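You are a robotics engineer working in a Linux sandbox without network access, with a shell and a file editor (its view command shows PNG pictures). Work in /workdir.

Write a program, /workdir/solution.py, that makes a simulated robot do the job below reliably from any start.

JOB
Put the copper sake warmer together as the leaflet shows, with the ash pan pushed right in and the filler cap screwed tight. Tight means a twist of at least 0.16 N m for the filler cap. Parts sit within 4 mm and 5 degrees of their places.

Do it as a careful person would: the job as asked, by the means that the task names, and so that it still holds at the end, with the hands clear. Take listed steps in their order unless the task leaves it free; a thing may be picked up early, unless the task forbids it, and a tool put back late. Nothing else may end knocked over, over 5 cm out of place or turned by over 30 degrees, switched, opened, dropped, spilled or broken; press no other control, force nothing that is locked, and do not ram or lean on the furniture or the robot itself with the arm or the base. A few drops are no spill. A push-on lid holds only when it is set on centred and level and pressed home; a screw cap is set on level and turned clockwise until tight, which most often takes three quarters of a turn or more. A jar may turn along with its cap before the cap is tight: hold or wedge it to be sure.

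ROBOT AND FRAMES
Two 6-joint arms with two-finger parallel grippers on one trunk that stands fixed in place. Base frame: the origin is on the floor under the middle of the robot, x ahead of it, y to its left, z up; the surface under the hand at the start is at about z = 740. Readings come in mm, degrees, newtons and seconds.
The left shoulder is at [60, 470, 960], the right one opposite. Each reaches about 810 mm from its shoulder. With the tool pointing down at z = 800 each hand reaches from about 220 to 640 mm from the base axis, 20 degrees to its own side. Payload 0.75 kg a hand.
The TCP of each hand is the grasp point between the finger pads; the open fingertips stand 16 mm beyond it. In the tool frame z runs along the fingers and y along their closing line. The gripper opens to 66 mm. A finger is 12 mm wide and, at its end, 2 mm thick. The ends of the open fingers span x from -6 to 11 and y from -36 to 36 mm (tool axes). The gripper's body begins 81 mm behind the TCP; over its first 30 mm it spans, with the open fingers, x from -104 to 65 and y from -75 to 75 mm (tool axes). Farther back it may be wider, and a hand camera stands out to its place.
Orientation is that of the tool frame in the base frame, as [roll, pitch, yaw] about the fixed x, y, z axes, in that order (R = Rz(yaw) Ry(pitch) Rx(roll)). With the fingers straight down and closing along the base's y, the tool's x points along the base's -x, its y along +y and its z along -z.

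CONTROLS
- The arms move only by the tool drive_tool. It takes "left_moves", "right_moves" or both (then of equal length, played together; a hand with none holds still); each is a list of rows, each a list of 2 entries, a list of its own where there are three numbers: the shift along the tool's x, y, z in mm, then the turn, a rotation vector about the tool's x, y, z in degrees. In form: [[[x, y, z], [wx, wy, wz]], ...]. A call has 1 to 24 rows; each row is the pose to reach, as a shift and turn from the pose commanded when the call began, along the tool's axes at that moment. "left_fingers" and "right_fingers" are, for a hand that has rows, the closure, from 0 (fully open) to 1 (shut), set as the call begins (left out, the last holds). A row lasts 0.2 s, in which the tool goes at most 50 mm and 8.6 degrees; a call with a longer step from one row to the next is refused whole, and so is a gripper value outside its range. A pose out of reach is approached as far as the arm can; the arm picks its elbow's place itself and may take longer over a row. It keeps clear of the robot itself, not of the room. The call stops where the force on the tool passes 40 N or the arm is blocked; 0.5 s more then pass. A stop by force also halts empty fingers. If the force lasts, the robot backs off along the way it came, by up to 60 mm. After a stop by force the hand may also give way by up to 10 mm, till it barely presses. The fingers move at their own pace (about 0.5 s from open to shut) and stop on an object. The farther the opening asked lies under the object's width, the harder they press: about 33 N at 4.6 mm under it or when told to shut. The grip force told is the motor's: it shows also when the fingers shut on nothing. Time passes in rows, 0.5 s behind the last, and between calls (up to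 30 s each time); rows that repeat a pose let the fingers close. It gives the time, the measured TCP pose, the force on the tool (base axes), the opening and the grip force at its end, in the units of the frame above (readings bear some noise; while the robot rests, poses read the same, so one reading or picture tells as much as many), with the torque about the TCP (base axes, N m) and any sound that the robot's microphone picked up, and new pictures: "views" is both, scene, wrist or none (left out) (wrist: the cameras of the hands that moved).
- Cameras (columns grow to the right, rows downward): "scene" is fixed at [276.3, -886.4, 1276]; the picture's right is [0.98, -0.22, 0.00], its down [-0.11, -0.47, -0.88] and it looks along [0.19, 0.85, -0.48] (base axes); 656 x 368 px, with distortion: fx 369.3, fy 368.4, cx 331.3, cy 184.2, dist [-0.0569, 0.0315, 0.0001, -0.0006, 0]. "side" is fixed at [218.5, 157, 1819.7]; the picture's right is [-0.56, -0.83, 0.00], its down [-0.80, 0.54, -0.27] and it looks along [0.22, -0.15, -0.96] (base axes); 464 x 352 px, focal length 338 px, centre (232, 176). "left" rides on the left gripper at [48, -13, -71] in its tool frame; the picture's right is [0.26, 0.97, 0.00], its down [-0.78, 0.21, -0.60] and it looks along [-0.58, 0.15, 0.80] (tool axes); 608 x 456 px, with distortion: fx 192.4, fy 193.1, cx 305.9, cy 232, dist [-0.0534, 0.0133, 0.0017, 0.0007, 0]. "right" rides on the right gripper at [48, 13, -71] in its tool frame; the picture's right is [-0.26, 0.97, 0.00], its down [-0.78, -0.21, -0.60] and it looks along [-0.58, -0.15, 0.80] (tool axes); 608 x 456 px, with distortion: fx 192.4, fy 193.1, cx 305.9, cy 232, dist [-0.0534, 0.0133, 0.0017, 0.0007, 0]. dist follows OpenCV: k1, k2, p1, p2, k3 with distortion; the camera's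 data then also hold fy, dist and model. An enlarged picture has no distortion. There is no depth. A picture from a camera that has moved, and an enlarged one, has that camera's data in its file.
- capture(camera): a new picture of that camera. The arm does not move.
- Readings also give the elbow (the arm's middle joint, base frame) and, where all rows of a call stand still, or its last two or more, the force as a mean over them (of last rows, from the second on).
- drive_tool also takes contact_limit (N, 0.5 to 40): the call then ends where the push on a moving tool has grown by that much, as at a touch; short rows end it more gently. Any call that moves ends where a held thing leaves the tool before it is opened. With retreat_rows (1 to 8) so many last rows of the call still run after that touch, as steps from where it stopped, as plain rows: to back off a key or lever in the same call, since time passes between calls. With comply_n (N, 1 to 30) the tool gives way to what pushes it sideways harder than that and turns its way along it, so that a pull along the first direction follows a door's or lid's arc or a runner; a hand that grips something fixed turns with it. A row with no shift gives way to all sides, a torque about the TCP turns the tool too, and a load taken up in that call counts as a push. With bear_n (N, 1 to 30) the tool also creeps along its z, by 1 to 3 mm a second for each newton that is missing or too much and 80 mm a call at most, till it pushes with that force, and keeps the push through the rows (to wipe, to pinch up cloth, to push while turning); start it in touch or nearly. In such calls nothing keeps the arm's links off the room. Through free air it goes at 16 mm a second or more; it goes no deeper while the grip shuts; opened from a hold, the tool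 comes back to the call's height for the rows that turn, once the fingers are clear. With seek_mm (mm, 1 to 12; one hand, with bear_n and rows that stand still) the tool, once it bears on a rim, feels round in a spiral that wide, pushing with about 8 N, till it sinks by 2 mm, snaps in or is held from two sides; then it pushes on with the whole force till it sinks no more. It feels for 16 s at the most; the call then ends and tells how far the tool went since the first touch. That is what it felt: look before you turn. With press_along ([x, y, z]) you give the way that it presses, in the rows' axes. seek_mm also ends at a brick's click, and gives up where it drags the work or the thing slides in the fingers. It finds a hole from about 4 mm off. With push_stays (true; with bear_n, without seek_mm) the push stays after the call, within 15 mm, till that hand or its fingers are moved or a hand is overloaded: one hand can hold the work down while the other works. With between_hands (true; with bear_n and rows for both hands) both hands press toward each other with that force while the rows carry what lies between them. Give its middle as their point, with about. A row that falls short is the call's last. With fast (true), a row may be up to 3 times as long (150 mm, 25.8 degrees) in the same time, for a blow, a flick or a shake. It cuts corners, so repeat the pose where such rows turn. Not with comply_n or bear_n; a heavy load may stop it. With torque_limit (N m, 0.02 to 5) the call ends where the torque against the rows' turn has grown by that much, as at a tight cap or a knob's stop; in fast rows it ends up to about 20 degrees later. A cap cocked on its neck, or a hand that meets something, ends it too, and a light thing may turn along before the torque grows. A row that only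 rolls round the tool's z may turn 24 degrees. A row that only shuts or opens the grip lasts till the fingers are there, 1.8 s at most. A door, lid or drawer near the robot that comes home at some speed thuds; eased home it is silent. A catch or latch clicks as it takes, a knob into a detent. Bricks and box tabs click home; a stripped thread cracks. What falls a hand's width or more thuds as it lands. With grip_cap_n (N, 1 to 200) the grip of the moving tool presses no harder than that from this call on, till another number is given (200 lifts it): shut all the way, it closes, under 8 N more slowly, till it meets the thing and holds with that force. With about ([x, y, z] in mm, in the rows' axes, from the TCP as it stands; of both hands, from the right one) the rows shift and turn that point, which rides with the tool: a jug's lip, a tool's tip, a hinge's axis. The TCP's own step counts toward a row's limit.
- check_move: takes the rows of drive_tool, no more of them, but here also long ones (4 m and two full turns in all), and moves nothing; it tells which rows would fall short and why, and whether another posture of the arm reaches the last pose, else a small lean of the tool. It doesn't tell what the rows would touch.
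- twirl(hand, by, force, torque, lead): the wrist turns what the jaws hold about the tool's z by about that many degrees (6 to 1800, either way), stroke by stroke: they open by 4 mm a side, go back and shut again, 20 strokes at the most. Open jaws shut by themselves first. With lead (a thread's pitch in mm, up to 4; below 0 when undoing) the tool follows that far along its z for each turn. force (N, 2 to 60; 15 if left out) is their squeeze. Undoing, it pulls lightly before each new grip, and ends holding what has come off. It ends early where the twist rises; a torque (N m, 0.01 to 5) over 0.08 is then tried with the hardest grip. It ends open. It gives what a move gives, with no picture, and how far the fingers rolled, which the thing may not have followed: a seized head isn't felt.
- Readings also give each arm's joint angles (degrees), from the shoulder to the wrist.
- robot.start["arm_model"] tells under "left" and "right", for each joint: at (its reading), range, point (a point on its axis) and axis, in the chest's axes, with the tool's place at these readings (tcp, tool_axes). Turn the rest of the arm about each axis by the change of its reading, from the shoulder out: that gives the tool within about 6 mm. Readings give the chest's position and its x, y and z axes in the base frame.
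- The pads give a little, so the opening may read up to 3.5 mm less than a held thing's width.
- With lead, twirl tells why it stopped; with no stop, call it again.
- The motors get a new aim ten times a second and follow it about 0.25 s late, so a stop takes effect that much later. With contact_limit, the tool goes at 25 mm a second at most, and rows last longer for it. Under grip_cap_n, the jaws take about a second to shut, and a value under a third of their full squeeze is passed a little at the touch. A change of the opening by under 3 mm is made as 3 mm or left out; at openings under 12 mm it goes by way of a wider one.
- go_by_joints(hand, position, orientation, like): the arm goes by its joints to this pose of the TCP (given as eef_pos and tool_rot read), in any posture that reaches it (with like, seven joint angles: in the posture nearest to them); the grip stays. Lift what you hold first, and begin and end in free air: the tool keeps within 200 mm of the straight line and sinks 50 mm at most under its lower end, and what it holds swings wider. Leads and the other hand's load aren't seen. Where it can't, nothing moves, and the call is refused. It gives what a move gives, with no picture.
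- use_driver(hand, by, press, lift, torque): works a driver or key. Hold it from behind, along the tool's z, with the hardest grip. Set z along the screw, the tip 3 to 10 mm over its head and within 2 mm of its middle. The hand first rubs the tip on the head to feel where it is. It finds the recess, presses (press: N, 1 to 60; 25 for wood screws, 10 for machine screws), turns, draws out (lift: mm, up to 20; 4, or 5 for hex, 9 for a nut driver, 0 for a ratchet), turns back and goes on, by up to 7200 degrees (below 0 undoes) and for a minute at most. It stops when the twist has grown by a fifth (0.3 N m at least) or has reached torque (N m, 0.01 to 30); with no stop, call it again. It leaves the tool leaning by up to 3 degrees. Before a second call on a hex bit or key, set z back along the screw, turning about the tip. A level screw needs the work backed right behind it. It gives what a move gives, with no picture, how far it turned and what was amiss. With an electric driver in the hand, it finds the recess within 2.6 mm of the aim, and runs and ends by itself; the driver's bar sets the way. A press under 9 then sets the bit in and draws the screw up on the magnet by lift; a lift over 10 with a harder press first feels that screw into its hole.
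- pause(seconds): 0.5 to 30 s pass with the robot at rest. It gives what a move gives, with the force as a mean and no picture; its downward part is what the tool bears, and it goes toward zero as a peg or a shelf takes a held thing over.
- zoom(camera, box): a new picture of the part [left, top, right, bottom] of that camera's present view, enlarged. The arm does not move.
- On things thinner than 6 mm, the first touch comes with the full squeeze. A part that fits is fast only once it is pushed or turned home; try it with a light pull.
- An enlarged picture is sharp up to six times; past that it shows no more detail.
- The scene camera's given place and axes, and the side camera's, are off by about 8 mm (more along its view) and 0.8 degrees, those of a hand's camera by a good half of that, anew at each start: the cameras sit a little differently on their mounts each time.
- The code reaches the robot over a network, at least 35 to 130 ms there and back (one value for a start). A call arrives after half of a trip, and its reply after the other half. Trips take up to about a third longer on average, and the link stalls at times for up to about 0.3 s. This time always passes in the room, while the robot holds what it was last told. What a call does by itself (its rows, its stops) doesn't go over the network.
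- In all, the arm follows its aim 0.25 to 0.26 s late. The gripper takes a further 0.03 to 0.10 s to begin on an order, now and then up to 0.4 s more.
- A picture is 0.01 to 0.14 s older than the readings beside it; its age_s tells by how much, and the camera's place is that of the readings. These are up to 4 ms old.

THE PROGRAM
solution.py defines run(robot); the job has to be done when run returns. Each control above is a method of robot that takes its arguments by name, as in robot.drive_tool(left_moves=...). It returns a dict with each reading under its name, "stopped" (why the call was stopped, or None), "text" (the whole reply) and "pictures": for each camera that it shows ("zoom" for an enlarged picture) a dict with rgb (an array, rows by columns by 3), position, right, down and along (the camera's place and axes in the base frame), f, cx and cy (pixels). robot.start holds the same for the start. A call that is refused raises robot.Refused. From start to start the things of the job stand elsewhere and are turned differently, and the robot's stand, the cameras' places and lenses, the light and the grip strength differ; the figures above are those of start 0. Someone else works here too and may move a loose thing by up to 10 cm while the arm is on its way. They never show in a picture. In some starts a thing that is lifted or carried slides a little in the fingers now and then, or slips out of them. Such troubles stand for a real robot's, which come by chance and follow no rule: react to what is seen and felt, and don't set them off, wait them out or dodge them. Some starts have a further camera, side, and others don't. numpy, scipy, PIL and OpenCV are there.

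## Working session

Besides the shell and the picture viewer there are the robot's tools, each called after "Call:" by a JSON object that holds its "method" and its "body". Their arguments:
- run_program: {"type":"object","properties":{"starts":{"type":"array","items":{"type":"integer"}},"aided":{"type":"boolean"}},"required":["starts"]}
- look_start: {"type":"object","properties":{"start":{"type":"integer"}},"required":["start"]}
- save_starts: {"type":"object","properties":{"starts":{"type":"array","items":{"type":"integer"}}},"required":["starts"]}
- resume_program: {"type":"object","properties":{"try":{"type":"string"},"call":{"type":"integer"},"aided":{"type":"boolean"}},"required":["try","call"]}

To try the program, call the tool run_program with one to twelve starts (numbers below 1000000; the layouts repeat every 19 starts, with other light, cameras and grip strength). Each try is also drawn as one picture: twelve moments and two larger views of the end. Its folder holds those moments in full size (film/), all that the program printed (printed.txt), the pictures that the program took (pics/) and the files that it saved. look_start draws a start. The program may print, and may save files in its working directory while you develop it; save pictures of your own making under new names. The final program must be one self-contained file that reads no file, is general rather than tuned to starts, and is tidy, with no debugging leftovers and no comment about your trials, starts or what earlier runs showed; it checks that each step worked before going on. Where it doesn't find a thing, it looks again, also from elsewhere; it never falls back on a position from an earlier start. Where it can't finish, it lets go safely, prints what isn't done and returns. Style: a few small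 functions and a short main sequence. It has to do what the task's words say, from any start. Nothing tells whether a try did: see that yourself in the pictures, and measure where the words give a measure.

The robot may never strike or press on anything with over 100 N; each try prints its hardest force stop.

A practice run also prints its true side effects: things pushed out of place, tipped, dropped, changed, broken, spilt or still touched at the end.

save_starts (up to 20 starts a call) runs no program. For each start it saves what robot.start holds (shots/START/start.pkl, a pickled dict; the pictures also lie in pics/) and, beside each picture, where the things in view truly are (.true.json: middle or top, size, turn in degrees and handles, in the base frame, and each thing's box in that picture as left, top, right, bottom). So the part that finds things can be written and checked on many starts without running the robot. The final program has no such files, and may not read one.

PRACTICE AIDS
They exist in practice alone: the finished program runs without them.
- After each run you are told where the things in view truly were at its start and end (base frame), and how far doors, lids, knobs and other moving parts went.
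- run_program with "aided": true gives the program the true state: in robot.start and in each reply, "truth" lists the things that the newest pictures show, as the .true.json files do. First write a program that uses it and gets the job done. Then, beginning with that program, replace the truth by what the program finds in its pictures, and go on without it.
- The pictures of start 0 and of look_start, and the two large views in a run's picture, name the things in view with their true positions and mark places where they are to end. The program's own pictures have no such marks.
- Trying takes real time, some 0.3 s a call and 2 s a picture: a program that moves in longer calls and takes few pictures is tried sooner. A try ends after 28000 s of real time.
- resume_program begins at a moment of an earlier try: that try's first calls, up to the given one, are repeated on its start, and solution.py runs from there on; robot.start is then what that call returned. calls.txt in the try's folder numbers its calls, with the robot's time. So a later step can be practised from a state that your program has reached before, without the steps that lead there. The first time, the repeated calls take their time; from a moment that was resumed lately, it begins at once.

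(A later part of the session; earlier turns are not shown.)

```bash
cd /workdir && cat src/a_geometry* src/b_shapes* src/d_belief*
```

```text
"""Puts the copper sake warmer together with two soft arms and their hand cameras.

Lengths are in mm and angles in degrees. A pose is a 4 x 4 matrix; a twist is a shift and a
rotation vector. Every part is known by its edges. One Kalman filter holds the poses of the parts
together with the errors of the arms' readings, and each picture corrects both.
"""
import itertools
from collections import namedtuple
from functools import partial

import cv2
import numpy as np
from numpy.linalg import inv, norm, solve
from scipy.spatial import ConvexHull
from scipy.spatial.transform import Rotation

TABLE = 740.0
UP = np.array([0.0, 0.0, 1.0])
TILTS, STEEP_TILTS = range(0, 50, 5), range(0, 70, 5)
RANDOM = np.random.default_rng(0)


class Setback(Exception):
    """Something did not go as it should."""


class Missing(Setback):
    def __init__(self, part):
        super().__init__(f"the {part.name} is not where it was")
        self.part = part


# ---------------------------------------------------------------- geometry

def pose(shift=(0, 0, 0), turn=(0, 0, 0)):
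    T = np.eye(4)
    T[:3, :3] = cv2.Rodrigues(np.radians(np.array(turn, float)))[0]
    T[:3, 3] = shift
    return T


def rotvec(T):
    return Rotation.from_matrix(T[:3, :3]).as_rotvec(degrees=True)


def apply(T, points):
    return np.asarray(points, float) @ T[:3, :3].T + T[:3, 3]


def unit(v):
    return v / (norm(v, axis=-1, keepdims=True) + 1e-9)


def heading(v):
    return np.degrees(np.arctan2(v[1], v[0]))


def tilt_of(T):
    return np.degrees(np.arccos(-T[2, 2].clip(-1, 1)))


def nudge(d):
    return pose(d[:3], d[3:])


def gap(A, B):
    """The twist from A to B, in the axes of A."""
    D = inv(A) @ B
    return np.r_[D[:3, 3], rotvec(D)]


def twist(A, B):
    """The twist from A to B, in base axes."""
    return np.r_[B[:3, 3] - A[:3, 3], rotvec(B @ inv(A))]


def twisted(T, d):
    out = pose(turn=d[3:]) @ T
    out[:3, 3] = T[:3, 3] + d[:3]
    return out


def raised(T, height):
    return pose(UP * height) @ T


def adjoint(T):
    """Maps a twist in the frame T to the same motion in the frame above it."""
    R = T[:3, :3]
    return np.block([[R, np.radians(np.cross(T[:3, 3], R.T).T)], [0 * R, R]])


def around(point, reach):
    return point + reach * np.vstack([np.eye(3), -np.eye(3)])


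def outside(outline, points):
    """How far the nearest of some points lies outside the convex outline of others, seen from above."""
    hull = cv2.convexHull(outline[:, :2].astype(np.float32))
    return -max(cv2.pointPolygonTest(hull, point[:2], True) for point in np.atleast_2d(points).astype(float).tolist())


def best(scored):
    """The pair of a score and a choice with the highest score."""
    return max(scored, key=lambda pair: pair[0], default=(-np.inf, None))


# ---------------------------------------------------------------- shapes

class Shape:
    """Edge points with their steps along the edge, round rods, and convex solids that hide things."""

    def __init__(self, step=2.5):
        self.step, self.solids = step, []
        self.edges, self.rods, self.corners = np.zeros((0, 6)), np.zeros((0, 8)), np.zeros((0, 3))

    def line(self, *points, r=0, taper=0):
        for a, b in zip(np.array(points, float), np.array(points[1:], float)):
            n = int(norm(b - a) / self.step) + 1
            gone = (np.arange(n)[:, None] + 0.5) / n * (b - a)
            along = np.c_[a + gone, np.tile((b - a) / n, (n, 1))]
            if r:
                self.rods = np.vstack([self.rods, np.c_[along, r + taper * norm(gone, axis=1), np.full(n, taper)]])
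            else:
                self.edges = np.vstack([self.edges, along])
        return self

    def ring(self, r, z, x=0, y=0):
        a = np.linspace(0, 2 * np.pi, max(12, int(2 * np.pi * r / self.step)), endpoint=False)
        c, s = r * np.cos(a), r * np.sin(a)
        self.edges = np.vstack([self.edges, np.c_[x + c, y + s, z + 0 * a, -s * a[1], c * a[1], 0 * a]])
        return self

    def rect(self, x0, x1, y0, y1, z, r=0):
        return self.line((x0, y0, z), (x1, y0, z), (x1, y1, z), (x0, y1, z), (x0, y0, z), r=r)

    def panel(self, x0, x1, y, z0, z1):
        return self.line((x0, y, z0), (x1, y, z0), (x1, y, z1), (x0, y, z1), (x0, y, z0))

    def solid(self, points):
        self.corners = np.vstack([self.corners, points])
        self.solids.append(np.unique(ConvexHull(points).equations.round(4), axis=0))
        return self

    def block(self, x0, x1, y0, y1, z0, z1):
        return self.solid(list(itertools.product((x0, x1), (y0, y1), (z0, z1))))

    def box(self, x0, x1, y0, y1, z0, z1, foot=True):
        for x, y in itertools.product((x0, x1), (y0, y1)):
            self.line((x, y, z0), (x, y, z1))
        if foot:
            self.rect(x0, x1, y0, y1, z0)
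        return self.rect(x0, x1, y0, y1, z1).block(x0, x1, y0, y1, z0, z1)

    def rounded(self, x0, x1, y0, y1, z0, z1, r):
        x0, x1, y0, y1, z0, z1 = x0 + r, x1 - r, y0 + r, y1 - r, z0 + r, z1 - r
        for x, y in itertools.product((x0, x1), (y0, y1)):
            self.line((x, y, z0), (x, y, z1), r=r)
        self.rect(x0, x1, y0, y1, z0, r).rect(x0, x1, y0, y1, z1, r)
        return self.solid(np.vstack([around(corner, r) for corner in itertools.product((x0, x1), (y0, y1), (z0, z1))]))

    def drum(self, r, z0, z1, x=0, y=0, taper=0):
        self.line((x, y, z0), (x, y, z1), r=r, taper=taper)
        a, ends = np.arange(20) * np.pi / 10, ((r, z0), (r + taper * (z1 - z0), z1))
        return self.solid(np.vstack([np.c_[x + r * np.cos(a), y + r * np.sin(a), z + 0 * a] for r, z in ends]))

    def stress(self, feature):
        """Adds the edges of a small feature so often that it counts beside the long ones."""
        self.edges, self.rods = np.vstack([self.edges] + [feature.edges] * 4), np.vstack([self.rods] + [feature.rods] * 4)
        return self

    def outline(self, eye):
        """The edge points, with the rods' sides as they are seen from eye."""
        points, steps, r, taper = np.hsplit(self.rods, [3, 6, 7])
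        aside, rise = np.cross(unit(steps), eye - points), (unit(steps) * (eye - points)).sum(1, keepdims=True)
        lean = np.clip((r + taper * rise) / norm(aside, axis=1, keepdims=True), -1, 1)
        sides = [lean * np.cross(unit(aside), unit(steps)) + side * np.sqrt(1 - lean ** 2) * unit(aside) for side in (1, -1)]
        flare = taper * norm(steps, axis=1, keepdims=True)
        return np.vstack([self.edges] + [np.c_[points + r * out, steps + flare * out] for out in sides])

    def distance(self, points):
        return np.min([(points @ planes[:, :3].T + planes[:, 3]).max(1) for planes in self.solids], 0)

    def hides(self, points, eye, margin):
        hidden = np.zeros(len(points), bool)
        for planes in self.solids:
            a = points @ planes[:, :3].T + planes[:, 3] - margin
            b = planes[:, :3] @ eye + planes[:, 3] - margin
            t = a / (a - b + 1e-12)
            enter = np.where(a > 0, np.where(b > 0, 2, t), 0).max(1)
            hidden |= enter < np.where((b > 0) & (a <= 0), t, 1).min(1)
        return hidden


FIRE_HOLE, NECK, BATH, TOP = -72.0, 165.5, 52.1, 126.0
LEGS = list(itertools.product((-22, 22), (-50.1, 50.1)))
WELLS, PROBE_HOLE = ((-33, 23.7), (33, 23.7)), (36, -37.3)


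def body_shape():
    shape = Shape(4).box(-125.2, 125.2, -70, 70, 0, TOP, foot=False).rect(-12.2, 116.6, -61.9, 61.9, TOP)
    shape.ring(28.7, TOP, FIRE_HOLE).panel(-107.8, -36.3, -70, 11.4, 38.7)
    shape.panel(17, 87.1, -70, 49.3, 85.3).panel(19.3, 84.8, -70, 51.6, 83)
    for x, y in LEGS:
        shape.ring(3.4, TOP, FIRE_HOLE + x, y)
    shape.drum(10.5, TOP, 137, NECK).ring(9.4, 138.2, NECK).drum(15, 121, TOP, NECK).ring(15, TOP, NECK)
    return shape.block(125, NECK + 13, -12, 12, 70, 121)


def pan_shape():
    shape = Shape().rect(-32.1, 32.1, -19.2, 70.6, 24.6).panel(-31.8, 31.8, 77.3, 0, 24.6)
    for x, z in itertools.product((-35.4, 35.4), (0, 24.6)):
        shape.line((x, -22.6, z), (x, 74, z))
    plan = ((35.4, -22.6), (35.4, 74), (31.8, 77.3))
    shape.solid([(side * x, y, z) for side in (-1, 1) for x, y in plan for z in (0, 24.6)])
    return shape.box(-40, 40, -25.4, -22.6, 0, 30.8).rounded(-8, 8, -70, -25.4, 0, 24.1, 2.9)


def pot_shape():
    return Shape().drum(28, 1, 75.5).ring(28, 75.5).ring(23.3, 76).ring(28, 1)


def briquette_shape():
    return Shape().drum(22.1, 0, 45.7).ring(22.1, 45.7).ring(22.1, 0).ring(2.8, 45.7)


def grill_shape():
    shape = Shape().box(-27, 27, -56, 56, 54, 64).rect(-22, 22, -45.1, 45.1, 64)
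    for x, y in LEGS:
        shape.drum(2.85, 0.5, 54, x, y).ring(2.4, 0.5, x, y)
    return shape


def cover_shape(seated=False):
    """The rim of the seated cover is copper on copper and does not show."""
    shape = (Shape.block if seated else Shape.box)(Shape(), -68.8, 68.8, -66.9, 66.9, 7.6, 10)
    shape.rounded(-44, -1.2, -35.9, -22.3, 10, 33.3, 2.5).ring(24.8, 10, *WELLS[0]).ring(24.8, 10, *WELLS[1])
    return shape.stress(Shape().ring(3, 10, *PROBE_HOLE))


def beaker_shape():
    return Shape().drum(24, 1.5, 115.7).ring(24, 115.7).ring(21, 116).ring(24, 1.5)


def lid_shape():
    return Shape(2).drum(25, 7, 11).ring(25, 7).ring(25, 11).ring(23, 13).drum(7, 13, 27).ring(7, 13).ring(6, 29)


def thermometer_shape():
    shape = Shape(2).drum(18, 70, 83).ring(17.8, 70).ring(18, 83).ring(15.8, 84).drum(2.45, 4, 70)
    return shape.stress(Shape().drum(0.6, 0, 4, taper=0.46)).block(-0.5, 0.5, -0.5, 0.5, 0, 4)


def cap_shape():
    return Shape(2).drum(15.9, 1, 17).ring(15.9, 1).ring(15.9, 17).ring(13.9, 19)


def finger_shape(opening):
    shape = Shape(1.5)
    for side in (-1, 1):
        def at(x, y, z):
            return x, side * (opening / 2 + y), z
        shape.line(at(-15.9, 3.5, -24.6), at(-2.8, 0, 16.4), at(7.3, 0, 16.4), at(16.1, 3.1, -24.6))
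        shape.line(at(7.3, 1.1, 16.4), at(16.4, 17.3, -24.6))
        section = ((7.2, 16.3, 0.1, 1), (-2.7, 16.3, 0.1, 1), (19, -39, 4.4, 22.5), (-20, -39, 4.9, 22.5))
        shape.solid([at(x, y, z) for x, z, inner, outer in section for y in (inner, outer)])
        shape.solid([at(x, y, z) for x in (-25, 25) for y in (6, 32) for z in (-85, -42)])
    return shape.block(-30, 30, -75, 75, -125, -81)


def hand_points(opening):
    """Points on the outside of the fingers, the gripper's body, the camera and the wrist."""
    fingers = [(2 + x * (5 + 0.27 * back), side * (opening / 2 + y * (1 + 0.4 * back)), 16 - back)
               for back, x, y, side in itertools.product(range(0, 90, 11), (-1, 1), (0, 1), (-1, 1))]
    return np.array([*fingers, *itertools.product((-28, 0, 28), range(-75, 76, 25), (-81, -103, -125)),
                     *itertools.product((45, 68), (-25, 0, 25), (-68, -95)),
                     *itertools.product((-104, -65), (-30, 0, 30), [-95]),
                     *itertools.product((-35, 35), (-35, 0, 35), range(-210, -140, 30))])


# ---------------------------------------------------------------- what is where

class Belief:
    """A Kalman filter over the errors of all its members."""

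    def __init__(self):
        self.P, self.members = np.zeros((0, 0)), []

    def join(self, member, doubt):
        member.span = slice(len(self.P), len(self.P) + len(doubt))
        self.members.append(member)
        self.P = np.pad(self.P, (0, len(doubt)))
        self.forget(member.span, doubt)

    def forget(self, span, doubt, keep=0.0):
        self.P[span] *= keep
        self.P[:, span] *= keep
        self.P[span, span] += (1 - keep ** 2) * np.diag(np.square(doubt, dtype=float))

    def learn(self, G, d, information, flaws):
        """Takes in a fit that moved a pose by the twist d. G: how the pose depends on the errors.

        flaws is the covariance of what even a sharp picture may be off by.
        """
        spread = G @ self.P @ G.T + 1e-9 * np.eye(6)
        gain = self.P @ G.T @ inv(np.eye(6) + information @ (spread + flaws))
        correction = gain @ (inv(spread) + information) @ d
        self.P = self.P - gain @ information @ G @ self.P
        self.P = (self.P + self.P.T) / 2
        for member in self.members:
            member.correct(correction[member.span])


class Thing:
    """A rigid thing with a pose in the frame of what carries it, or in the base frame."""

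    def __init__(self, belief, shape, carrier=None, T=pose(), doubt=(0,) * 6):
        self.belief, self.shape, self.carrier, self.T = belief, shape, carrier, T
        belief.join(self, doubt)

    @property
    def world(self):
        return self.T if self.carrier is None else self.carrier.world @ self.T

    def influence(self):
        """How the thing moves in the base frame with each error of the filter."""
        G = np.zeros((6, len(self.belief.P))) if self.carrier is None else self.carrier.influence()
        G[:, self.span] += adjoint(self.world)
        return G

    def correct(self, d):
        self.T = self.T @ nudge(d)

    def put(self, world, doubt, carrier=None):
        self.carrier, self.T = carrier, world if carrier is None else inv(carrier.world) @ world
        self.belief.forget(self.span, doubt)


class Part(Thing):
    """A part, which the given arm is to fit with its fingers at one of the tilts.

    level: height of the top edges; period: the turn after which it looks the same, 0 if round;
    foot: how high it stands over the table.
    """

    def __init__(self, name, arm, shape, level, holds, period=0, foot=0, tilts=TILTS):
        super().__init__(arm.belief, shape)
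        self.name, self.arm, self.holds, self.tilts = name, arm, holds, tilts
        self.level, self.period, self.foot = level, period, foot
        self.turns = [pose(turn=UP * yaw) for yaw in range(0, 360, period or 15)]
        self.radius, self.height = norm(shape.corners[:, :2], axis=1).max(), shape.corners[:, 2].max()
        self.found, self.seated, self.hold, self.origin = False, shape, None, None

    @property
    def corners(self):
        return apply(self.world, self.shape.corners)

    def clearance(self, points):
        """How far points of the base frame keep off the part and the room under it."""
        return self.shape.distance(np.maximum(apply(inv(self.world), points), (-np.inf, -np.inf, self.level - 2)))

    def loosen(self, doubt):
        """Allows for a small move: on the table a slide, elsewhere also a lean."""
        free = 0.02 if self.carrier is None else 1
        spread = doubt * np.array([1, 1, free, free, free, bool(self.period) * min(1, 60 / self.radius)])
        self.belief.P[self.span, self.span] += np.diag(spread ** 2)

    def stand(self, world, doubt):
        """Says that the part stands on the table at about this pose."""
        upright = pose((*world[:2, 3], TABLE + self.foot), UP * heading(world[:, 0]))
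        loose = 2 if self.foot else 0.1
        self.put(upright, (doubt, doubt, 2 * loose, loose, loose, min(doubt, 6) if self.period else 0.01))
```

```bash
cd /workdir && cat src/e_arm* src/c_vision*
```

```text
# ---------------------------------------------------------------- arms

def tool_pose(point, yaw, tilt):
    """The fingers at point, leaning by tilt toward the heading yaw, the camera behind them."""
    return pose(point, UP * yaw) @ pose(turn=(0, 180 - tilt, 0))


def camera_pose(picture):
    T = pose(picture["position"])
    T[:3, :3] = Rotation.from_matrix(np.c_[picture["right"], picture["down"], picture["along"]]).as_matrix()
    return T


class Arm:
    """An arm whose readings are off by errors of its joints, their sag, its stand, and a passing rest."""
    STEADY = (1.5, 1.5, 1.5, 3, 2.5, 3) + (0.1, 0.1, 0.3, 0.3) + (5, 5, 5, 1, 1, 0.01)
    PASSING = (0.7, 0.7, 0.7, 0.15, 0.15, 0.15)
    MOUNT = (3, 3, 6, 0.6, 0.6, 0.6)
    FRICTION = np.array([0.12, 0.3, 0.45, 0.12, 0.15, 0.12])
    GIVE = np.degrees(np.degrees(0.001 / np.array([43, 265, 227, 78, 37, 10])))
    FLEX = np.array([0.4, 0.4, 0.4, 0.03, 0.03, 0.03])
    GAIN, TRUST = 20, 1.5

    def __init__(self, robot, belief, name):
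        self.robot, self.belief, self.name = robot, belief, name
        model, picture = robot.start["arm_model"][name], robot.start["pictures"][name]
        joints = np.array(model["point"] + [model["tcp"]])[[1, 3, 5, 7]]
        self.shoulder = joints[0] + robot.start["chest position"]
        self.upper, self.fore, self.hand = norm(np.diff(joints, axis=0), axis=1)
        self.errors, self.reading, self.pressing = np.zeros(22), None, 0
        belief.join(self, self.STEADY + self.PASSING)
        self.note(robot.start)
        self.command, self.mount = self.reading, inv(self.reading) @ camera_pose(picture)
        self.lens = picture["f"], np.array([picture["cx"], picture["cy"]])
        self.picture_size, self.drawn = np.array(picture["rgb"].shape[1::-1]), self.opening
        self.camera = Thing(belief, None, self, self.mount, self.MOUNT)
        self.fingers = Thing(belief, finger_shape(self.opening), self, pose(), (1, 1, 1.5, 0.3, 0.3, 0.3))

    def note(self, reply):
        reading = pose(reply[self.name + "_eef_pos"])
        reading[:3, :3] = Rotation.from_euler("xyz", reply[self.name + "_tool_rot"], degrees=True).as_matrix()
        roll, self.wrist = -np.sign(self.shoulder[1]) * np.array(reply[self.name + "_joint angles"])[[4, 6]]
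        self.latest, self.opening = (reading, roll), reply[self.name + "_width"]
        self.recall(*self.latest)

    def recall(self, reading, roll):
        """Takes a tool pose and a forearm roll as the present ones; the passing errors fade with the way gone."""
        way = 0 if self.reading is None else norm(twist(self.reading, reading) * [1, 1, 1, 3, 3, 3])
        keep = np.exp(-way / 120)
        self.belief.forget(slice(self.span.stop - 6, self.span.stop), self.PASSING, keep)
        self.errors[-6:] *= keep
        self.reading, self.roll = reading, roll

    def limbs(self, T):
        """The elbow, which is up, the wrist, and the axis across the arm."""
        wrist = T[:3, 3] - self.hand * T[:3, 2]
        reach, out = norm(wrist - self.shoulder), unit(wrist - self.shoulder)
        across = unit(np.cross(UP, out))
        ahead = (self.upper ** 2 - self.fore ** 2 + reach ** 2) / 2 / reach
        rise = np.sqrt(max(self.upper ** 2 - ahead ** 2, 400))
        return self.shoulder + ahead * out + rise * np.cross(out, across), wrist, across

    def posture(self, T):
        """The sine of the wrist's least bend on the way down to T, and the last joint's angle there."""
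        elbow, wrist, across = self.limbs(T)
        axis = np.cross(unit(wrist - elbow), T[:3, 2])
        return norm(axis - min(0, axis @ across) * across), np.degrees(np.arccos(unit(axis) @ T[:3, 1]))

    def jacobian(self, T):
        """The tool's twist for one degree of each joint."""
        elbow, wrist, across = self.limbs(T)
        forearm = unit(wrist - elbow)
        hinge, now = np.cross(forearm, T[:3, 2]), pose(turn=forearm * self.roll)[:3, :3] @ across
        axes = np.array([UP, across, across, forearm, unit(hinge * np.sign(hinge @ now) + 0.05 * now), T[:3, 2]])
        points = np.array([self.shoulder, self.shoulder, elbow, wrist, wrist, wrist])
        return np.vstack([np.radians(np.cross(axes, T[:3, 3] - points)).T, axes.T])

    def error_model(self, reading):
        J = self.jacobian(reading)
        return np.c_[J, (J * J[2])[:, 1:5], adjoint(pose(self.shoulder - reading[:3, 3])), np.eye(6)]

    @property
    def world(self):
        return twisted(self.reading, self.error_model(self.reading) @ self.errors)

    @property
    def load(self):
        return next((part for part in self.belief.members if isinstance(part, Part) and part.carrier is self), None)

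    def influence(self):
        G = np.zeros((6, len(self.belief.P)))
        G[:, self.span] = adjoint(pose(self.world[:3, 3])) @ self.error_model(self.reading)
        return G

    def correct(self, d):
        self.errors += d

    def as_read(self, T):
        """What the arm will read when it truly stands at T."""
        guess = twisted(T, -self.error_model(T) @ self.errors)
        return twisted(T, -self.error_model(guess) @ self.errors)

    def slack(self, T):
        """How much farther the arm could stretch from the pose T."""
        wrist = T[:3, 3] - self.hand * T[:3, 2] - self.shoulder
        return min(self.upper + self.fore - 6 - norm(wrist), norm(wrist[:2]) - 170)

    def within_reach(self, T):
        """The pose, drawn toward the shoulder as far as need be."""
        inward = pose(2 * unit((self.shoulder - T[:3, 3]) * [1, 1, 0]))
        while self.slack(T) < 0 and norm((T[:3, 3] - self.shoulder)[:2]) > 400:
            T = inward @ T
        return T

    def call(self, control, **arguments):
        reply = getattr(self.robot, control)(**arguments)
        for arm in self.belief.members:
            if isinstance(arm, Arm):
                arm.note(reply)
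                if reply["stopped"]:
                    arm.command, arm.pressing = arm.reading, 0
        if abs(self.opening - self.drawn) > 0.3:
            self.fingers.shape, self.drawn = finger_shape(self.opening), self.opening
        return reply

    def send(self, poses, **options):
        rows = []
        for before, T in zip([self.command] + poses, poses):
            way = twist(before, T)
            steps = int(max(norm(way[:3]) / 48, norm(way[3:]) / 8.3)) + 1
            rows += [gap(self.command, twisted(before, way * (k + 1) / steps)) for k in range(steps)]
        self.command = poses[-1]
        return self.call("drive_tool", **{self.name + "_moves": np.reshape(rows, (-1, 2, 3)).tolist()}, **options)

    def move(self, goal, speed=130, force=None):
        """Goes straight to a true pose. Without a force to exert, it has to get there."""
        start, way = self.world, twist(self.world, goal)
        legs = int(max(norm(way[:3]), 5.5 * norm(way[3:])) / (3.3 * speed)) + 1
        for leg in range(legs):
            aim = twisted(start, way * (leg + 1) / legs)
            stopped = self.glide(aim, speed, force)
            if self.load and self.opening < self.load.hold.width - 4.5:
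                raise Missing(self.load)
            if force is None and (stopped or norm(twist(self.world, aim)[:3]) > 30):
                raise Setback(f"the {self.name} arm does not get through")

    def glide(self, goal, speed, force):
        """One call's way. Each joint's aim leads it by its friction, and by the force to exert."""
        start, way = self.reading, twist(self.reading, self.as_read(goal))
        share = np.linspace(0, 1, min(21, int(max(norm(way[:3]), 5.5 * norm(way[3:])) / speed * 5 + 3)))
        path = [twisted(start, way * s) for s in share - 0.5 * np.sin(2 * np.pi * share) / (2 * np.pi)]
        lead, aims, turned = solve(self.jacobian(start), twist(start, self.command)), [], 0
        for before, T in zip(path, path[1:]):
            J = self.jacobian(T)
            step, friction = solve(J, twist(before, T)), self.FRICTION + [0, 0.056 * abs(J[2, 1]), 0, 0, 0, 0]
            lead, turned = np.clip(lead + self.GAIN * step, -friction, friction), turned + step
            aims.append(twisted(T, J @ (lead if force is None else lead + self.GIVE * (force @ J[:3]))))
        if self.pressing or force is not None:
            pressing, passing = 0 if force is None else norm(force), slice(self.span.stop - 6, self.span.stop)
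            self.belief.P[passing, passing] += np.diag(self.FLEX * (4 + abs(pressing - self.pressing))) ** 2
            self.pressing = pressing
        stopped = self.send(aims + aims[-1:])["stopped"]
        if force is None and not stopped:
            J = self.jacobian(self.reading)
            seen = np.clip(solve(J, twist(self.reading, self.command)), -friction, friction)
            trust = np.minimum(1, abs(turned) / self.TRUST)
            self.command = twisted(self.reading, J @ (seen + trust * (lead - seen)))
        return stopped

    def unwind(self):
        """Takes a wrist that has turned over back to its usual posture, high over the table."""
        T = tool_pose((*self.reading[:2, 3], 1030), heading(self.reading[:3, 3] - self.shoulder), 10)
        orientation = Rotation.from_matrix(T[:3, :3]).as_euler("xyz", degrees=True).tolist()
        self.call("go_by_joints", hand=self.name, position=self.within_reach(T)[:3, 3].tolist(), orientation=orientation,
                  like=self.robot.start[self.name + "_joint angles"])
        self.command = self.reading

    def spin(self, angle, step=12, **options):
        """Turns the last joint alone, clockwise as seen from behind the fingers."""
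        turns = [*np.linspace(0, angle, int(abs(angle) / step) + 2)[1:].tolist(), float(angle)]
        self.command = self.command @ pose(turn=UP * angle)
        return self.call("drive_tool", **{self.name + "_moves": [[[0, 0, 0], [0, 0, turn]] for turn in turns]}, **options)

    def travel(self, goal, height):
        """Goes to a pose by way of the given height; a slanting hand goes higher, to keep its wrist bent."""
        height = max(height, 680 + 7 * max(tilt_of(self.world), tilt_of(goal)))
        for T in (self.world, goal):
            if T[2, 3] < height - 15:
                self.move(self.within_reach(raised(T, height - T[2, 3])))
        self.move(self.within_reach(goal))

    def grip(self, opening):
        self.send([self.command] * 4, **{self.name + "_fingers": float(np.clip(1 - opening / 66, 0, 1))})

    def view(self, points=None):
        """A picture enlarged onto some points of the base frame, or of all that lies before the fingers."""
        f, centre = self.lens
        middle, width = centre - [0, 0.42 * f], 2.1 * f
        if points is not None:
            seen = apply(inv(self.camera.world), points)
            pixels = np.clip(seen[:, :2] / np.maximum(seen[:, 2:], 20) * f + centre, 0, 2 * centre)
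            middle = (pixels.min(0) + pixels.max(0)) / 2
            width = np.clip((np.ptp(pixels, axis=0) * [1, 4 / 3]).max() + 30, 100, 1.9 * centre[0])
        half = width * np.array([0.5, 0.375])
        middle = np.clip(middle, half, np.maximum(half, self.picture_size - half))
        box = [int(edge) for edge in np.r_[middle - half, middle + half]]
        picture = self.robot.zoom(camera=self.name, box=box)["pictures"]["zoom"]
        self.latest = camera_pose(picture) @ inv(self.mount), self.roll
        self.recall(*self.latest)
        return View(picture, self)


# ---------------------------------------------------------------- pictures

class View:
    """An undistorted picture, with the arm's reading at that moment."""

    def __init__(self, picture, arm):
        self.rgb, self.f, self.centre = picture["rgb"], picture["f"], np.array([picture["cx"], picture["cy"]])
        self.size = np.array(self.rgb.shape[1::-1])
        self.tone = cv2.GaussianBlur(np.log(self.rgb.astype(np.float32) + 25), (0, 0), 0.8)
        self.arm, self.reading, self.fields = arm, arm.latest, {}
        self.T = arm.camera.world

    def pixels(self, points):
        return points[..., :2] / np.maximum(points[..., 2:], 1) * self.f + self.centre

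    def contains(self, points):
        pixels = self.pixels(points)
        return (points[..., 2] > 15) & (pixels > 3).all(-1) & (pixels < self.size - 4).all(-1)

    def shows(self, points):
        """Whether points of the base frame lie in the picture, short of the fingers."""
        points = apply(inv(self.T), points)
        return self.contains(points) & (points[..., 1] < -0.1 * points[..., 2])

    def field(self, blur):
        if blur not in self.fields:
            self.fields[blur] = edge_field(self.tone, blur)
        return self.fields[blur]

    def linearise(self, edges, T):
        """The pixels of edge points, the normals and weights there, and the pixels' change with a twist of T."""
        points = apply(T, edges[:, :3])
        slope = np.concatenate([np.tile(np.eye(2), (len(points), 1, 1)), -points[:, :2, None] / points[:, 2:, None]], 2)
        slope = slope * self.f / points[:, 2:, None] @ T[:3, :3]
        tangents = (slope @ edges[:, 3:, None])[..., 0]
        change = np.concatenate([slope, np.radians(np.cross(edges[:, None, :3], slope))], 2)
        return self.pixels(points), unit(tangents[:, ::-1] * [1, -1]), np.minimum(1, norm(tangents, axis=1) / 5), change


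def sample(image, pixels):
    return cv2.remap(image, pixels.astype(np.float32), None, cv2.INTER_LINEAR, borderMode=cv2.BORDER_REPLICATE)


def doubled(normals):
    """Directions with their angle doubled, so that opposite ones count alike."""
    return np.stack([normals[..., 0] ** 2 - normals[..., 1] ** 2, 2 * normals[..., 0] * normals[..., 1]], -1)


def edge_field(tone, blur):
    smooth = cv2.GaussianBlur(tone, (0, 0), blur)
    gradient = np.stack([cv2.Sobel(smooth, -1, 1, 0), cv2.Sobel(smooth, -1, 0, 1)], -1) / 8
    return doubled(gradient).sum(2) / ((gradient ** 2).sum((2, 3))[..., None] + 0.0015 / blur ** 1.5)


def visible(view, shape, T, screens):
    """The edge points of a shape at T, in the camera's frame, that none of the screens hides."""
    eye = inv(T)[:3, 3]
    edges = shape.outline(eye)
    edges = edges[view.contains(apply(T, edges[:, :3]))]
    edges = edges[~shape.hides(edges[:, :3], eye, -0.15)]
    for screen, back in screens:
        edges = edges[~screen.hides(apply(back @ T, edges[:, :3]), back[:3, 3], 1.5)]
    return edges


def guesses(view, edges, T, spread, count):
    """Twists of T, drawn from the covariance spread, at which the edges lie best on the picture's."""
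    pixels, normals, weights, change = view.linearise(edges[::len(edges) // 150 + 1], T)
    scatter = np.linalg.cholesky(spread + 1e-9 * np.eye(6))
    change = change @ scatter
    blurred = np.sqrt((change ** 2).sum((1, 2)).mean())
    leaders = np.zeros((1, 6))
    for width in (1.2, 0.4, 0.15):
        drawn = np.vstack([leaders, np.resize(leaders, (1500, 6)) + RANDOM.normal(0, width, (1500, 6))])
        field = view.field(int(np.clip(blurred * width / 7, 1, 4)))
        found = sample(field, pixels + (drawn @ change.reshape(-1, 6).T).reshape(len(drawn), -1, 2))
        merit = np.einsum("ijk,jk->i", found, doubled(normals) * weights[:, None]) / weights.sum() - 0.002 * (drawn ** 2).sum(1)
        leaders = drawn[np.argsort(-merit)[:300]]
        across = leaders @ np.einsum("ij,ijk->ki", normals, change)
        kept = [0]
        for k in range(len(leaders)):
            if len(kept) < 15 and abs(across[kept] - across[k]).mean(1).min() > 2:
                kept.append(k)
        leaders = leaders[kept]
    return leaders[:count] @ scatter.T


def edge_peaks(view, pixels, normals, reach):
    """Places and strengths of the picture's edges along each normal."""
    steps = np.arange(-reach - 2, reach + 3)[:, None] * normals[:, None] + pixels[:, None]
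    aside = normals[:, None, ::-1] * [1, -1]
    left, right = (sum(sample(view.tone, steps + side * k * aside) for k in (0.7, 2.3)) / 2 for side in (-1, 1))
    slope = norm((left + right)[:, 2:] - (left + right)[:, :-2], axis=2) / 4
    slant = norm(left - right, axis=2)[:, 2:-2] / 3
    a, b, c = slope[:, :-2], slope[:, 1:-1], slope[:, 2:]
    peak = (b >= a) & (b > c)
    places = np.arange(-reach, reach + 1) + peak * 0.5 * (a - c) / np.minimum(a - 2 * b + c, -1e-9)
    return places, peak * b ** 2 / (b ** 2 + 0.02 ** 2 + 5 * slant ** 2)


def fit(view, edges, T, prior, spread, scales):
    """Pulls the edges onto the picture's. Gives the pose, the share that matches, and the information won."""
    stiffness = inv(spread + 1e-9 * np.eye(6))
    fine = max(0.7, 0.25 * view.f / np.median(apply(T, edges[:, :3])[:, 2]))
    for scale in np.array(scales) * fine:
        pixels, normals, weights, change = view.linearise(edges, T)
        places, strengths = edge_peaks(view, pixels, normals, int(2.5 * scale) + 2)
        J, d, pull = np.einsum("ij,ijk->ik", normals, change), np.zeros(6), stiffness @ gap(T, prior)
        for _ in range(4):
            miss = places - (J @ d)[:, None]
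            near = strengths * np.exp(-0.5 * (miss / scale) ** 2)
            weighted = J.T * weights / (near.sum(1) + 0.25) / (3 * scale ** 2)
            information = weighted * near.sum(1) @ J
            d = solve(stiffness + information, pull + weighted @ (near * places).sum(1))
        T = T @ nudge(d)
    matched = (strengths * np.exp(-0.5 * (miss / (1.4 * fine)) ** 2)).max(1)
    facing = weights[:, None] * (1.1 + doubled(normals) @ unit(np.array([[1, 0], [1, 1], [0, 1], [-1, 1]])).T)
    facing = np.c_[facing, 2.2 * weights[:, None] - facing]
    return T, (np.average(matched, weights=weights) + (matched @ facing / facing.sum(0)).min()) / 2, information


def best_fit(view, shape, prior, spread, screens, least=25):
    """The best of several fits round the prior, or None if too few of the shape's edge points are in view."""
    edges = visible(view, shape, prior, screens)
    if len(edges) < least:
        return None
    scales = np.minimum((3, 2, 1.3, 1), 1 + np.sqrt(np.trace(spread[:3, :3])) / 2)
    fits = [fit(view, edges, prior @ nudge(d), prior, spread, scales) for d in guesses(view, edges, prior, spread, 4)]
    stiffness = inv(spread + 1e-9 * np.eye(6))
    T = max(fits, key=lambda f: f[1] - 0.002 * gap(prior, f[0]) @ stiffness @ gap(prior, f[0]))[0]
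    edges = visible(view, shape, T, screens)
    return fit(view, edges, T, prior, spread, (1.3, 1, 1)) if len(edges) >= least else None


def top_view(views, height, corner, size, blur):
    """The views' edges laid onto a level plane, in cells of 2 mm."""
    x, y = np.meshgrid(*(corner[k] + 2.0 * np.arange(size[k]) for k in (0, 1)))
    grid = np.stack([x, y, 0 * x + height], -1)
    total, count = 0, 0
    for view in views:
        points = apply(inv(view.T), grid)
        weight = view.shows(grid) * np.minimum(1, view.f / 0.7 / np.maximum(points[..., 2], 1)) ** 2
        total = total + weight[..., None] * edge_field(sample(view.tone, view.pixels(points)), blur)
        count = count + weight[..., None]
    return (total / (count + 0.5)).astype(np.float32)


def spots(views, part, corner, size, blur=1):
    """Poses on the table where the part's top edges show in the views, the best first."""
    field = top_view(views, TABLE + part.foot + part.level, corner, size, blur)
    edges = part.shape.edges[abs(part.shape.edges[:, 2] - part.level) < 3.5]
    half = int(norm(edges[:, :2], axis=1).max() / 2) + 2
    yaws = np.arange(0, part.period, 120 * blur / half) if part.period else [0]
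    merit, turn = np.full(field.shape[:2], -1.0), np.zeros(field.shape[:2])
    for yaw in yaws:
        R = pose(turn=UP * yaw)[:2, :2]
        columns, rows = (edges[:, :2] @ R.T / 2 + half).round().astype(int).T
        kernel = np.zeros((2 * half + 1, 2 * half + 1, 2), np.float32)
        np.add.at(kernel, (rows, columns), -doubled(unit(edges[:, 3:])[:, :2] @ R.T) / len(edges))
        score = sum(cv2.filter2D(field[..., k], -1, kernel[..., k], borderType=cv2.BORDER_CONSTANT) for k in (0, 1))
        turn[score > merit] = yaw
        merit = np.maximum(merit, score)
    rows, columns = np.nonzero(merit == cv2.dilate(merit, np.ones((9, 9))))
    order = np.argsort(-merit[rows, columns])[:25]
    return [(merit[r, c], pose((corner[0] + 2 * c, corner[1] + 2 * r, TABLE + part.foot), UP * turn[r, c]))
            for r, c in zip(rows[order], columns[order])]
```

```bash
cd /workdir && cat dev/d1.py dev/d2.py dev/sol.sh dev/final.sh dev/sum.sh dev/hooks.py dev/ed.py dev/tc.sh dev/tr.sh; ls runs | tail -20
```

```text
from sv import *
def true_scene(n):
    S=Scene(Fake(pickle.load(open('/workdir/shots/%d/start.pkl'%n,'rb'))))
    for p in S.parts:
        k=[q for q in S.parts if q.name==p.name].index(p); p.stand(truth(TR[n],p.name)[k],1)
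    return S
if __name__=='__main__':
  for n in range(19):
    S=true_scene(n); b=S.body; out='%2d (%d,%d,%d) r%d:'%(n,*b.T[:2,3],heading(b.T[:,0]),remoteness(b.T)); t=time.time()
    for k in range(6):
        if remoteness(b.T)<12: break
        m,(arm,hold,G,shift)=best(pulls(S))
        if G is None or m==-np.inf: out+=' NONE'; break
        b.T=slid(b.T,hold.point,shift)
        out+=' | %s h%d t%d (%d,%d)->(%d,%d,%d) r%d'%(arm.name[0],b.holds.index(hold),round(np.degrees(np.arccos(-G[2,2]))),*shift[:2],*b.T[:2,3],heading(b.T[:,0]),remoteness(b.T))
    print(out,'%.0fs'%(time.time()-t))
from d1 import *
import sys
def true(n):
    S=true_scene(n)
    for p in S.parts: p.found=True
    return S
def feas(S):
    out=[]
    def seat(scene,part,host,place,depth,aside=(0,0,0)):
        arm,tilts=part.arm,part.tilts
        goals=[host.world@place@t for t in part.turns]
        e,c=choose_grasp(S,arm,part,goals,host.world[:3,:3]@(aside+(depth+25)*UP) if np.isscalar(depth) else depth,tilts)
        if e==-np.inf:
            M.set_aside(S,part,pan_lane(S.body.world)); out.append('ASIDE'); e,c=choose_grasp(S,arm,part,goals,(depth+25)*UP if np.isscalar(depth) else depth,tilts)
        out.append('%s:%s'%(part.name[:2],'NONE' if e==-np.inf else '%.0f/t%.0f%s'%(-e,np.degrees(np.arccos(-c[1][2,2])),'*'*part.holds.index(c[0]))))
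        part.put(host.world@place,[1]*6,host)
    M.seat=seat
    M.slide_in=lambda S:seat(S,S.pan,S.body,pose((FIRE_HOLE,-47.4,12.6)),S.body.world[:3,:3]@[0,-125,60])
    def st(S):
        S.thermometer.T=pose(S.thermometer.T[:3,3],UP*-90); seat(S,S.thermometer,S.cover,pose((*PROBE_HOLE,-59.7)),69.7)
    M.stand_thermometer=st
    M.screw_on=lambda S:seat(S,S.cap,S.body,pose((NECK,0,127)),11)
    for k,(n,f) in enumerate(M.steps(S)):
        if k: f()
    return ' '.join(out)
def fake_moves(S):
    log=[]
    def pick_up(scene,arm,part,goals,hover,tilts=TILTS):
        e,(part.hold,G)=choose_grasp(scene,arm,part,goals,hover,tilts); part.carrier=arm; part.T=inv(G); log.append(arm.name[0]+part.name[:2]+'%d'%round(np.degrees(np.arccos(-G[2,2]))))
    def put_down(scene,part,goals):
        arm=part.carrier
        part.stand(best((comfort(scene, arm, g @ inv(part.T), part.hold.opening, part, 25*UP), g) for g in goals)[1],1)
    def pull(scene,arm,hold,grasp,shift):
        S.body.T=slid(S.body.T,hold.point,shift); log.append('%s%d'%(arm.name[0].upper(),S.body.holds.index(hold)))
    M.pick_up=pick_up; M.put_down=put_down; M.pull=pull
    return log
if __name__=='__main__':
  for n in map(int,sys.argv[1:] or range(19)):
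    S=true(n); log=fake_moves(S); t=time.time(); M.draw_near(S,12)
    f=feas(S); print(n,'(%d,%d,%d)'%(*S.body.T[:2,3],heading(S.body.T[:,0])),','.join(log),' '.join(x for x in f.split() if 1))
#!/bin/bash
# sol.sh CKRUN FIRST LAST TRIES  |  sol.sh - LAST TRIES     (ck_k is saved before step k; 0 survey 1 body 2 pan 3 pot 4 briq 5 grill 6 cover 7,8 beakers 9,10 lids 11 therm 12 cap)
if [ "$1" = "-" ]; then C="go(robot,last=$2,tries=$3)"; else D=$(ls -d /workdir/runs/$1*|head -1); C="go(robot,'$D/ck_$2.pkl',$2,$3,$4)"; grep -h "CHECKPOINT $2\$" $D/trace.txt; fi
printf "import sys; sys.path.insert(0,'/workdir/dev')\nfrom hooks import *\ndef run(robot): $C\n" > /workdir/solution.py
#!/bin/bash
cd /workdir/dev && python3 -c "import build; open('/workdir/solution.py','w').write(build.text())" && python3 -m py_compile /workdir/solution.py && wc -l /workdir/solution.py
#!/bin/bash
# sum.sh RUNPREFIX : short account of each try
for d in /workdir/runs/$1*; do echo "== $(basename $d)"; sed 's/  */ /g; s/\[ /[/g; s/\. /  /g; s/\.\]/]/g; s/  */ /g; s/ \]/]/g; s/-0 /0 /g' $d/trace.txt | awk '
/ LEFT /{sub(/LEFT /,""); printf "%s; ",$0; next}
/SETBACK|GAVE UP|SOUND|Error/{print "\n !! " substr($0,1,170); next}
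/STOP|SHORT/{s=$0; sub(/miss.*w[0-9]/,"",s); print "\n  ! " substr(s,1,150)}
/ line_up /{lu[$3$4]++}
/ mv l .* f[0-9]/{match($0,/ f[0-9]+/); f=substr($0,RSTART+2,RLENGTH-2)+0; if(pan)pf=f}
/slide_in/{pan=1} /DONE the ash pan/{pan=0}
END{printf "\n pan force %s; entries:",pf; for(k in lu) if(lu[k]>1+(k~/beaker/)) printf " %s=%d",k,lu[k]; print ""}'; done
"""Logging, overlays and checkpoints for practice runs."""
from dbg import *
import re,rec,os,traceback,copy,sys
LOG=open('trace.txt','w'); CASES=open('cases.pkl','wb'); ST={'S':None,'R':None,'view':None,'drawn':[],'base':0}
def say(*a):
    print('#%d'%(ST['R'].n+ST['base']),*a,file=LOG,flush=True)
def flush():
    v=ST['view']
    if v is not None and ST['drawn']:
        os.makedirs('ov',exist_ok=True)
        im=(255*(v.rgb[:,:,::-1]/255.)**.6).astype(np.uint8)
        for px,col in ST['drawn']:
            for u in px: cv2.circle(im,tuple((u*16).round().astype(int)),40 if col==(255,0,255) else 9,col,-1,cv2.LINE_AA,4)
        cv2.imwrite('ov/%03d.jpg'%v.n,im,[1,92])
    ST['view']=None; ST['drawn']=[]
_view=Arm.view
def view(s,points=None):
    flush(); v=_view(s,points); v.n=ST['R'].n+ST['base']; ST['view']=v
    o=[a for a in ST['S'].arms if a is not s][0]; P=apply(inv(v.T)@o.world,hand_points(o.opening)); P=P[v.contains(P)]
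    if len(P): ST['drawn'].append((v.pixels(P),(255,0,255)))
    return v
Arm.view=view
_match=Scene.match; _compare=Scene.compare
def compare(s,v,t,*a):
    r=_compare(s,v,t,*a); ST['last']=r; ST.setdefault('all',[]).append(r[0]); return r
def record(s,v,t,before,sh,ok,note=''):
    if v is ST['view'] and sh is not None:
        key=lambda x:getattr(x,'name',None) or v.arm.opening
        others=[x for x in s.known()+[v.arm.fingers] if x is not t]
        pickle.dump(dict(n=v.n-ST['base'],name=key(t),prior=before,T=inv(v.arm.camera.world)@t.world,ok=ok,share=sh,cam=v.arm.camera.world,carrier=getattr(t.carrier,'name',None),screens=[(key(x),inv(x.world)@v.arm.camera.world) for x in others]),CASES); CASES.flush()
        T=inv(v.arm.camera.world)@t.world; E=visible(v,t.shape,T,s.screens(v.arm,t))
        ST['drawn'].append((v.pixels(apply(T,E[:,:3])),(0,255,0) if ok else (0,0,255)))
        if not ST.get('quiet') and (t is not v.arm.fingers or sh<.5): say('  see',v.arm.name[0],getattr(t,'name','fingers'),note or '%.2f'%sh,'n%d'%len(E),gap(before,T).round(1) if ok else 'NO')
def match(s,v,t,*a,**k):
    before=inv(v.arm.camera.world)@t.world; ok=_match(s,v,t,*a,**k); record(s,v,t,before,ST['last'][0],ok); return ok
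_rec=Scene.recognise
def recognise(s,v,t,*a,**k):
    before=inv(v.arm.camera.world)@t.world; ST['all']=[]; ok=False
    try: r=_rec(s,v,t,*a,**k); ok=True; return r
    finally:
        sh=[x for x in ST['all'] if x is not None]
        if sh: record(s,v,t,before,max(sh),ok,'/'.join('%.2f'%x for x in sh))
        else: say('  see',v.arm.name[0],t.name,'hidden')
Scene.match=match; Scene.compare=compare; Scene.recognise=recognise
_tour=Scene.tour
def tour(s,*a):
    ST['quiet']=True; r=_tour(s,*a); ST['quiet']=False; return r
Scene.tour=tour
_glide=Arm.glide
def glide(s,goal,speed,force):
    w=s.world; x=_glide(s,goal,speed,force); r=ST['R'].last; m=re.search(r'\(row \d+: ([^;(]*)',r['text'])
    if not ST.get('quiet') or m or x: say('  mv',s.name[0],twist(w,goal)[:3].round(0),'miss',twist(goal,s.world).round(1),'F',np.round(r[s.name+'_wrist_force']),'w%.1f'%s.opening,'' if force is None else 'f%.0f'%norm(force),'STOP '+x[-90:] if x else '','SHORT '+m.group(1) if m else '')
    return x
Arm.glide=glide
_grip=Arm.grip
def grip(s,o,*a,**k):
    _grip(s,o,*a,**k); say('  grip',o,'->',s.opening)
Arm.grip=grip
def traced(name):
    f=getattr(M,name)
    def g(*a,**k):
        say(name,*[x.name for x in a if hasattr(x,'name')],*['tilt%.0f hd%.0f'%(np.degrees(np.arccos(-x[2,2])),heading(x[:3,1])-90) for x in a if name=='take' and isinstance(x,np.ndarray)]); return f(*a,**k)
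    setattr(M,name,g)
for n in ('take','set_aside','carry','leave','line_up','seat','draw_near','recover','slide_in','screw_on'):
    if hasattr(M,n): traced(n)
_short=M.shortfall
def shortfall(*a):
    r=_short(*a); say('  off %.1f short %.1f'%r); return r
M.shortfall=shortfall
def save(S,tag):
    R=S.robot; S.robot=None
    for a in S.arms: a.robot=None
    pickle.dump((S,R.n+ST['base']),open('ck_%s.pkl'%tag,'wb')); S.robot=R
    for a in S.arms: a.robot=R
    say('CHECKPOINT',tag)
def begin(robot,ck=None):
    R=ST['R']=rec.Recorder(robot)
    if ck is None: S=Scene(R)
    else:
        S,ST['base']=pickle.load(open(ck,'rb')); S.robot=R; S.whim=0
        for a in S.arms: a.robot=R
        F=Scene(rec_fake())
        for a in S.arms:
            a.fingers.shape=finger_shape(a.drawn); a.pressing=getattr(a,'pressing',False); a.wrist=getattr(a,'wrist',0)
            if a.name+'_eef_pos' in robot.start: a.note(robot.start)
            if not hasattr(a,'mount'):
                st=next(rec.entries(os.path.dirname(ck)+'/log.pkl'))[2]; a.mount=Arm(Fake(st),Belief(),a.name).mount
        for p,q in zip(S.parts,F.parts):
            for k,v in vars(q).items():
                if k not in('belief','carrier','T','span','found','hold','origin') and not isinstance(v,(Thing,Arm)): setattr(p,k,v)
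            p.arm=getattr(S,q.arm.name); p.origin=getattr(p,'origin',None)
            if isinstance(p.carrier,Part): p.shape=p.seated
    ST['S']=S; return S
def rec_fake(): return Fake(pickle.load(open('/workdir/shots/0/start.pkl','rb')))
class guard:
    def __enter__(s): return s
    def __exit__(s,t,e,tb):
        flush()
        if t: say(''.join(traceback.format_exception(t,e,tb)[-4:])); print('FAILED',repr(e)[:200])
        return True

_leave=M.leave
def leave(S,part,host,place,*a):
    try: _leave(S,part,host,place,*a)
    finally: say('LEFT',part.name,gap(place,part.T).round(1))
M.leave=leave
_spin=Arm.spin
def spin(s,a,*r,**k):
    x=_spin(s,a,*r,**k); say('  spin %.0f j6 %.1f M %.2f z %.1f w%.1f'%(a,s.wrist,x[s.name+'_wrist_torque'][2],s.reading[2,3],s.opening),(x['stopped'] or '')[:50]); return x
Arm.spin=spin
_call=Arm.call
def call(s,*a,**k):
    r=_call(s,*a,**k)
    for l in r['text'].split('\n'):
        if 'sound' in l or 'heard' in l: say('SOUND',l)
    return r
Arm.call=call
_recover=M.recover
def recover(S,e):
    say('SETBACK',e); print('#%d'%(ST['R'].n+ST['base']),e); _recover(S,e)
M.recover=recover
def go(robot,ck=None,first=0,last=99,tries=2):
    """ck_k is saved before step k; step 0 is the survey"""
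    S=begin(robot,ck)
    with guard():
        for k,(name,step) in enumerate(M.steps(S)):
            if not first<=k<=last: continue
            e=M.persist(S,step,tries)
            if e: say('GAVE UP',name,e); print('GAVE UP',name,'#%d'%(ST['R'].n+ST['base']),e); break
            say('DONE',name); save(S,str(k+1))
        M.persist(S,partial(M.withdraw,S),2)
def sub(f,a,b):
    f='/workdir/'+f; s=open(f).read(); assert s.count(a)==1,(f,a,s.count(a)); open(f,'w').write(s.replace(a,b))
def redef(f,name,new):
    """replace a top-level def"""
    import re
    f='/workdir/'+f; s=open(f).read(); m=re.search(r'^def %s\(.*?(?=^\n\n(?:def |class |# -|[A-Z_]+ =)|\Z)'%name,s,re.S|re.M); assert m,name
    tail='\n\n' if m.end()==len(s) else ''
    open(f,'w').write(s[:m.start()]+new.strip('\n')+'\n'+tail+s[m.end():])
#!/bin/bash
# compact trace
/workdir/dev/tr.sh $1 $2 $3 ${4:-125} | sed 's/ w[0-9.]* *$//; s/ see [lr] / /' | awk '{j=($2=="off"); printf "%s%s", (j?" | ":"\n"), (j? $3" "$5 : $0)}'; echo
#!/bin/bash
# tr.sh RUN FROM TO : trace lines of calls FROM..TO
sed 's/  */ /g; s/\[ /[/g; s/\. /  /g; s/\.\]/]/g; s/  */ /g; s/ \]/]/g; s/-0 /0 /g' /workdir/runs/$1*/trace.txt | awk -v a=$2 -v b=$3 '/^#/{n=substr($1,2)+0} n>=a&&n<=b' | cut -c1-${4:-140}
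042_start11
042_start12
042_start13
043_start14
044_start15
044_start16
044_start17
044_start18
044_start19
044_start20
045_start15
046_start15
047_start16
047_start17
047_start18
047_start19
047_start21
047_start22
048_start21
049_start19
```

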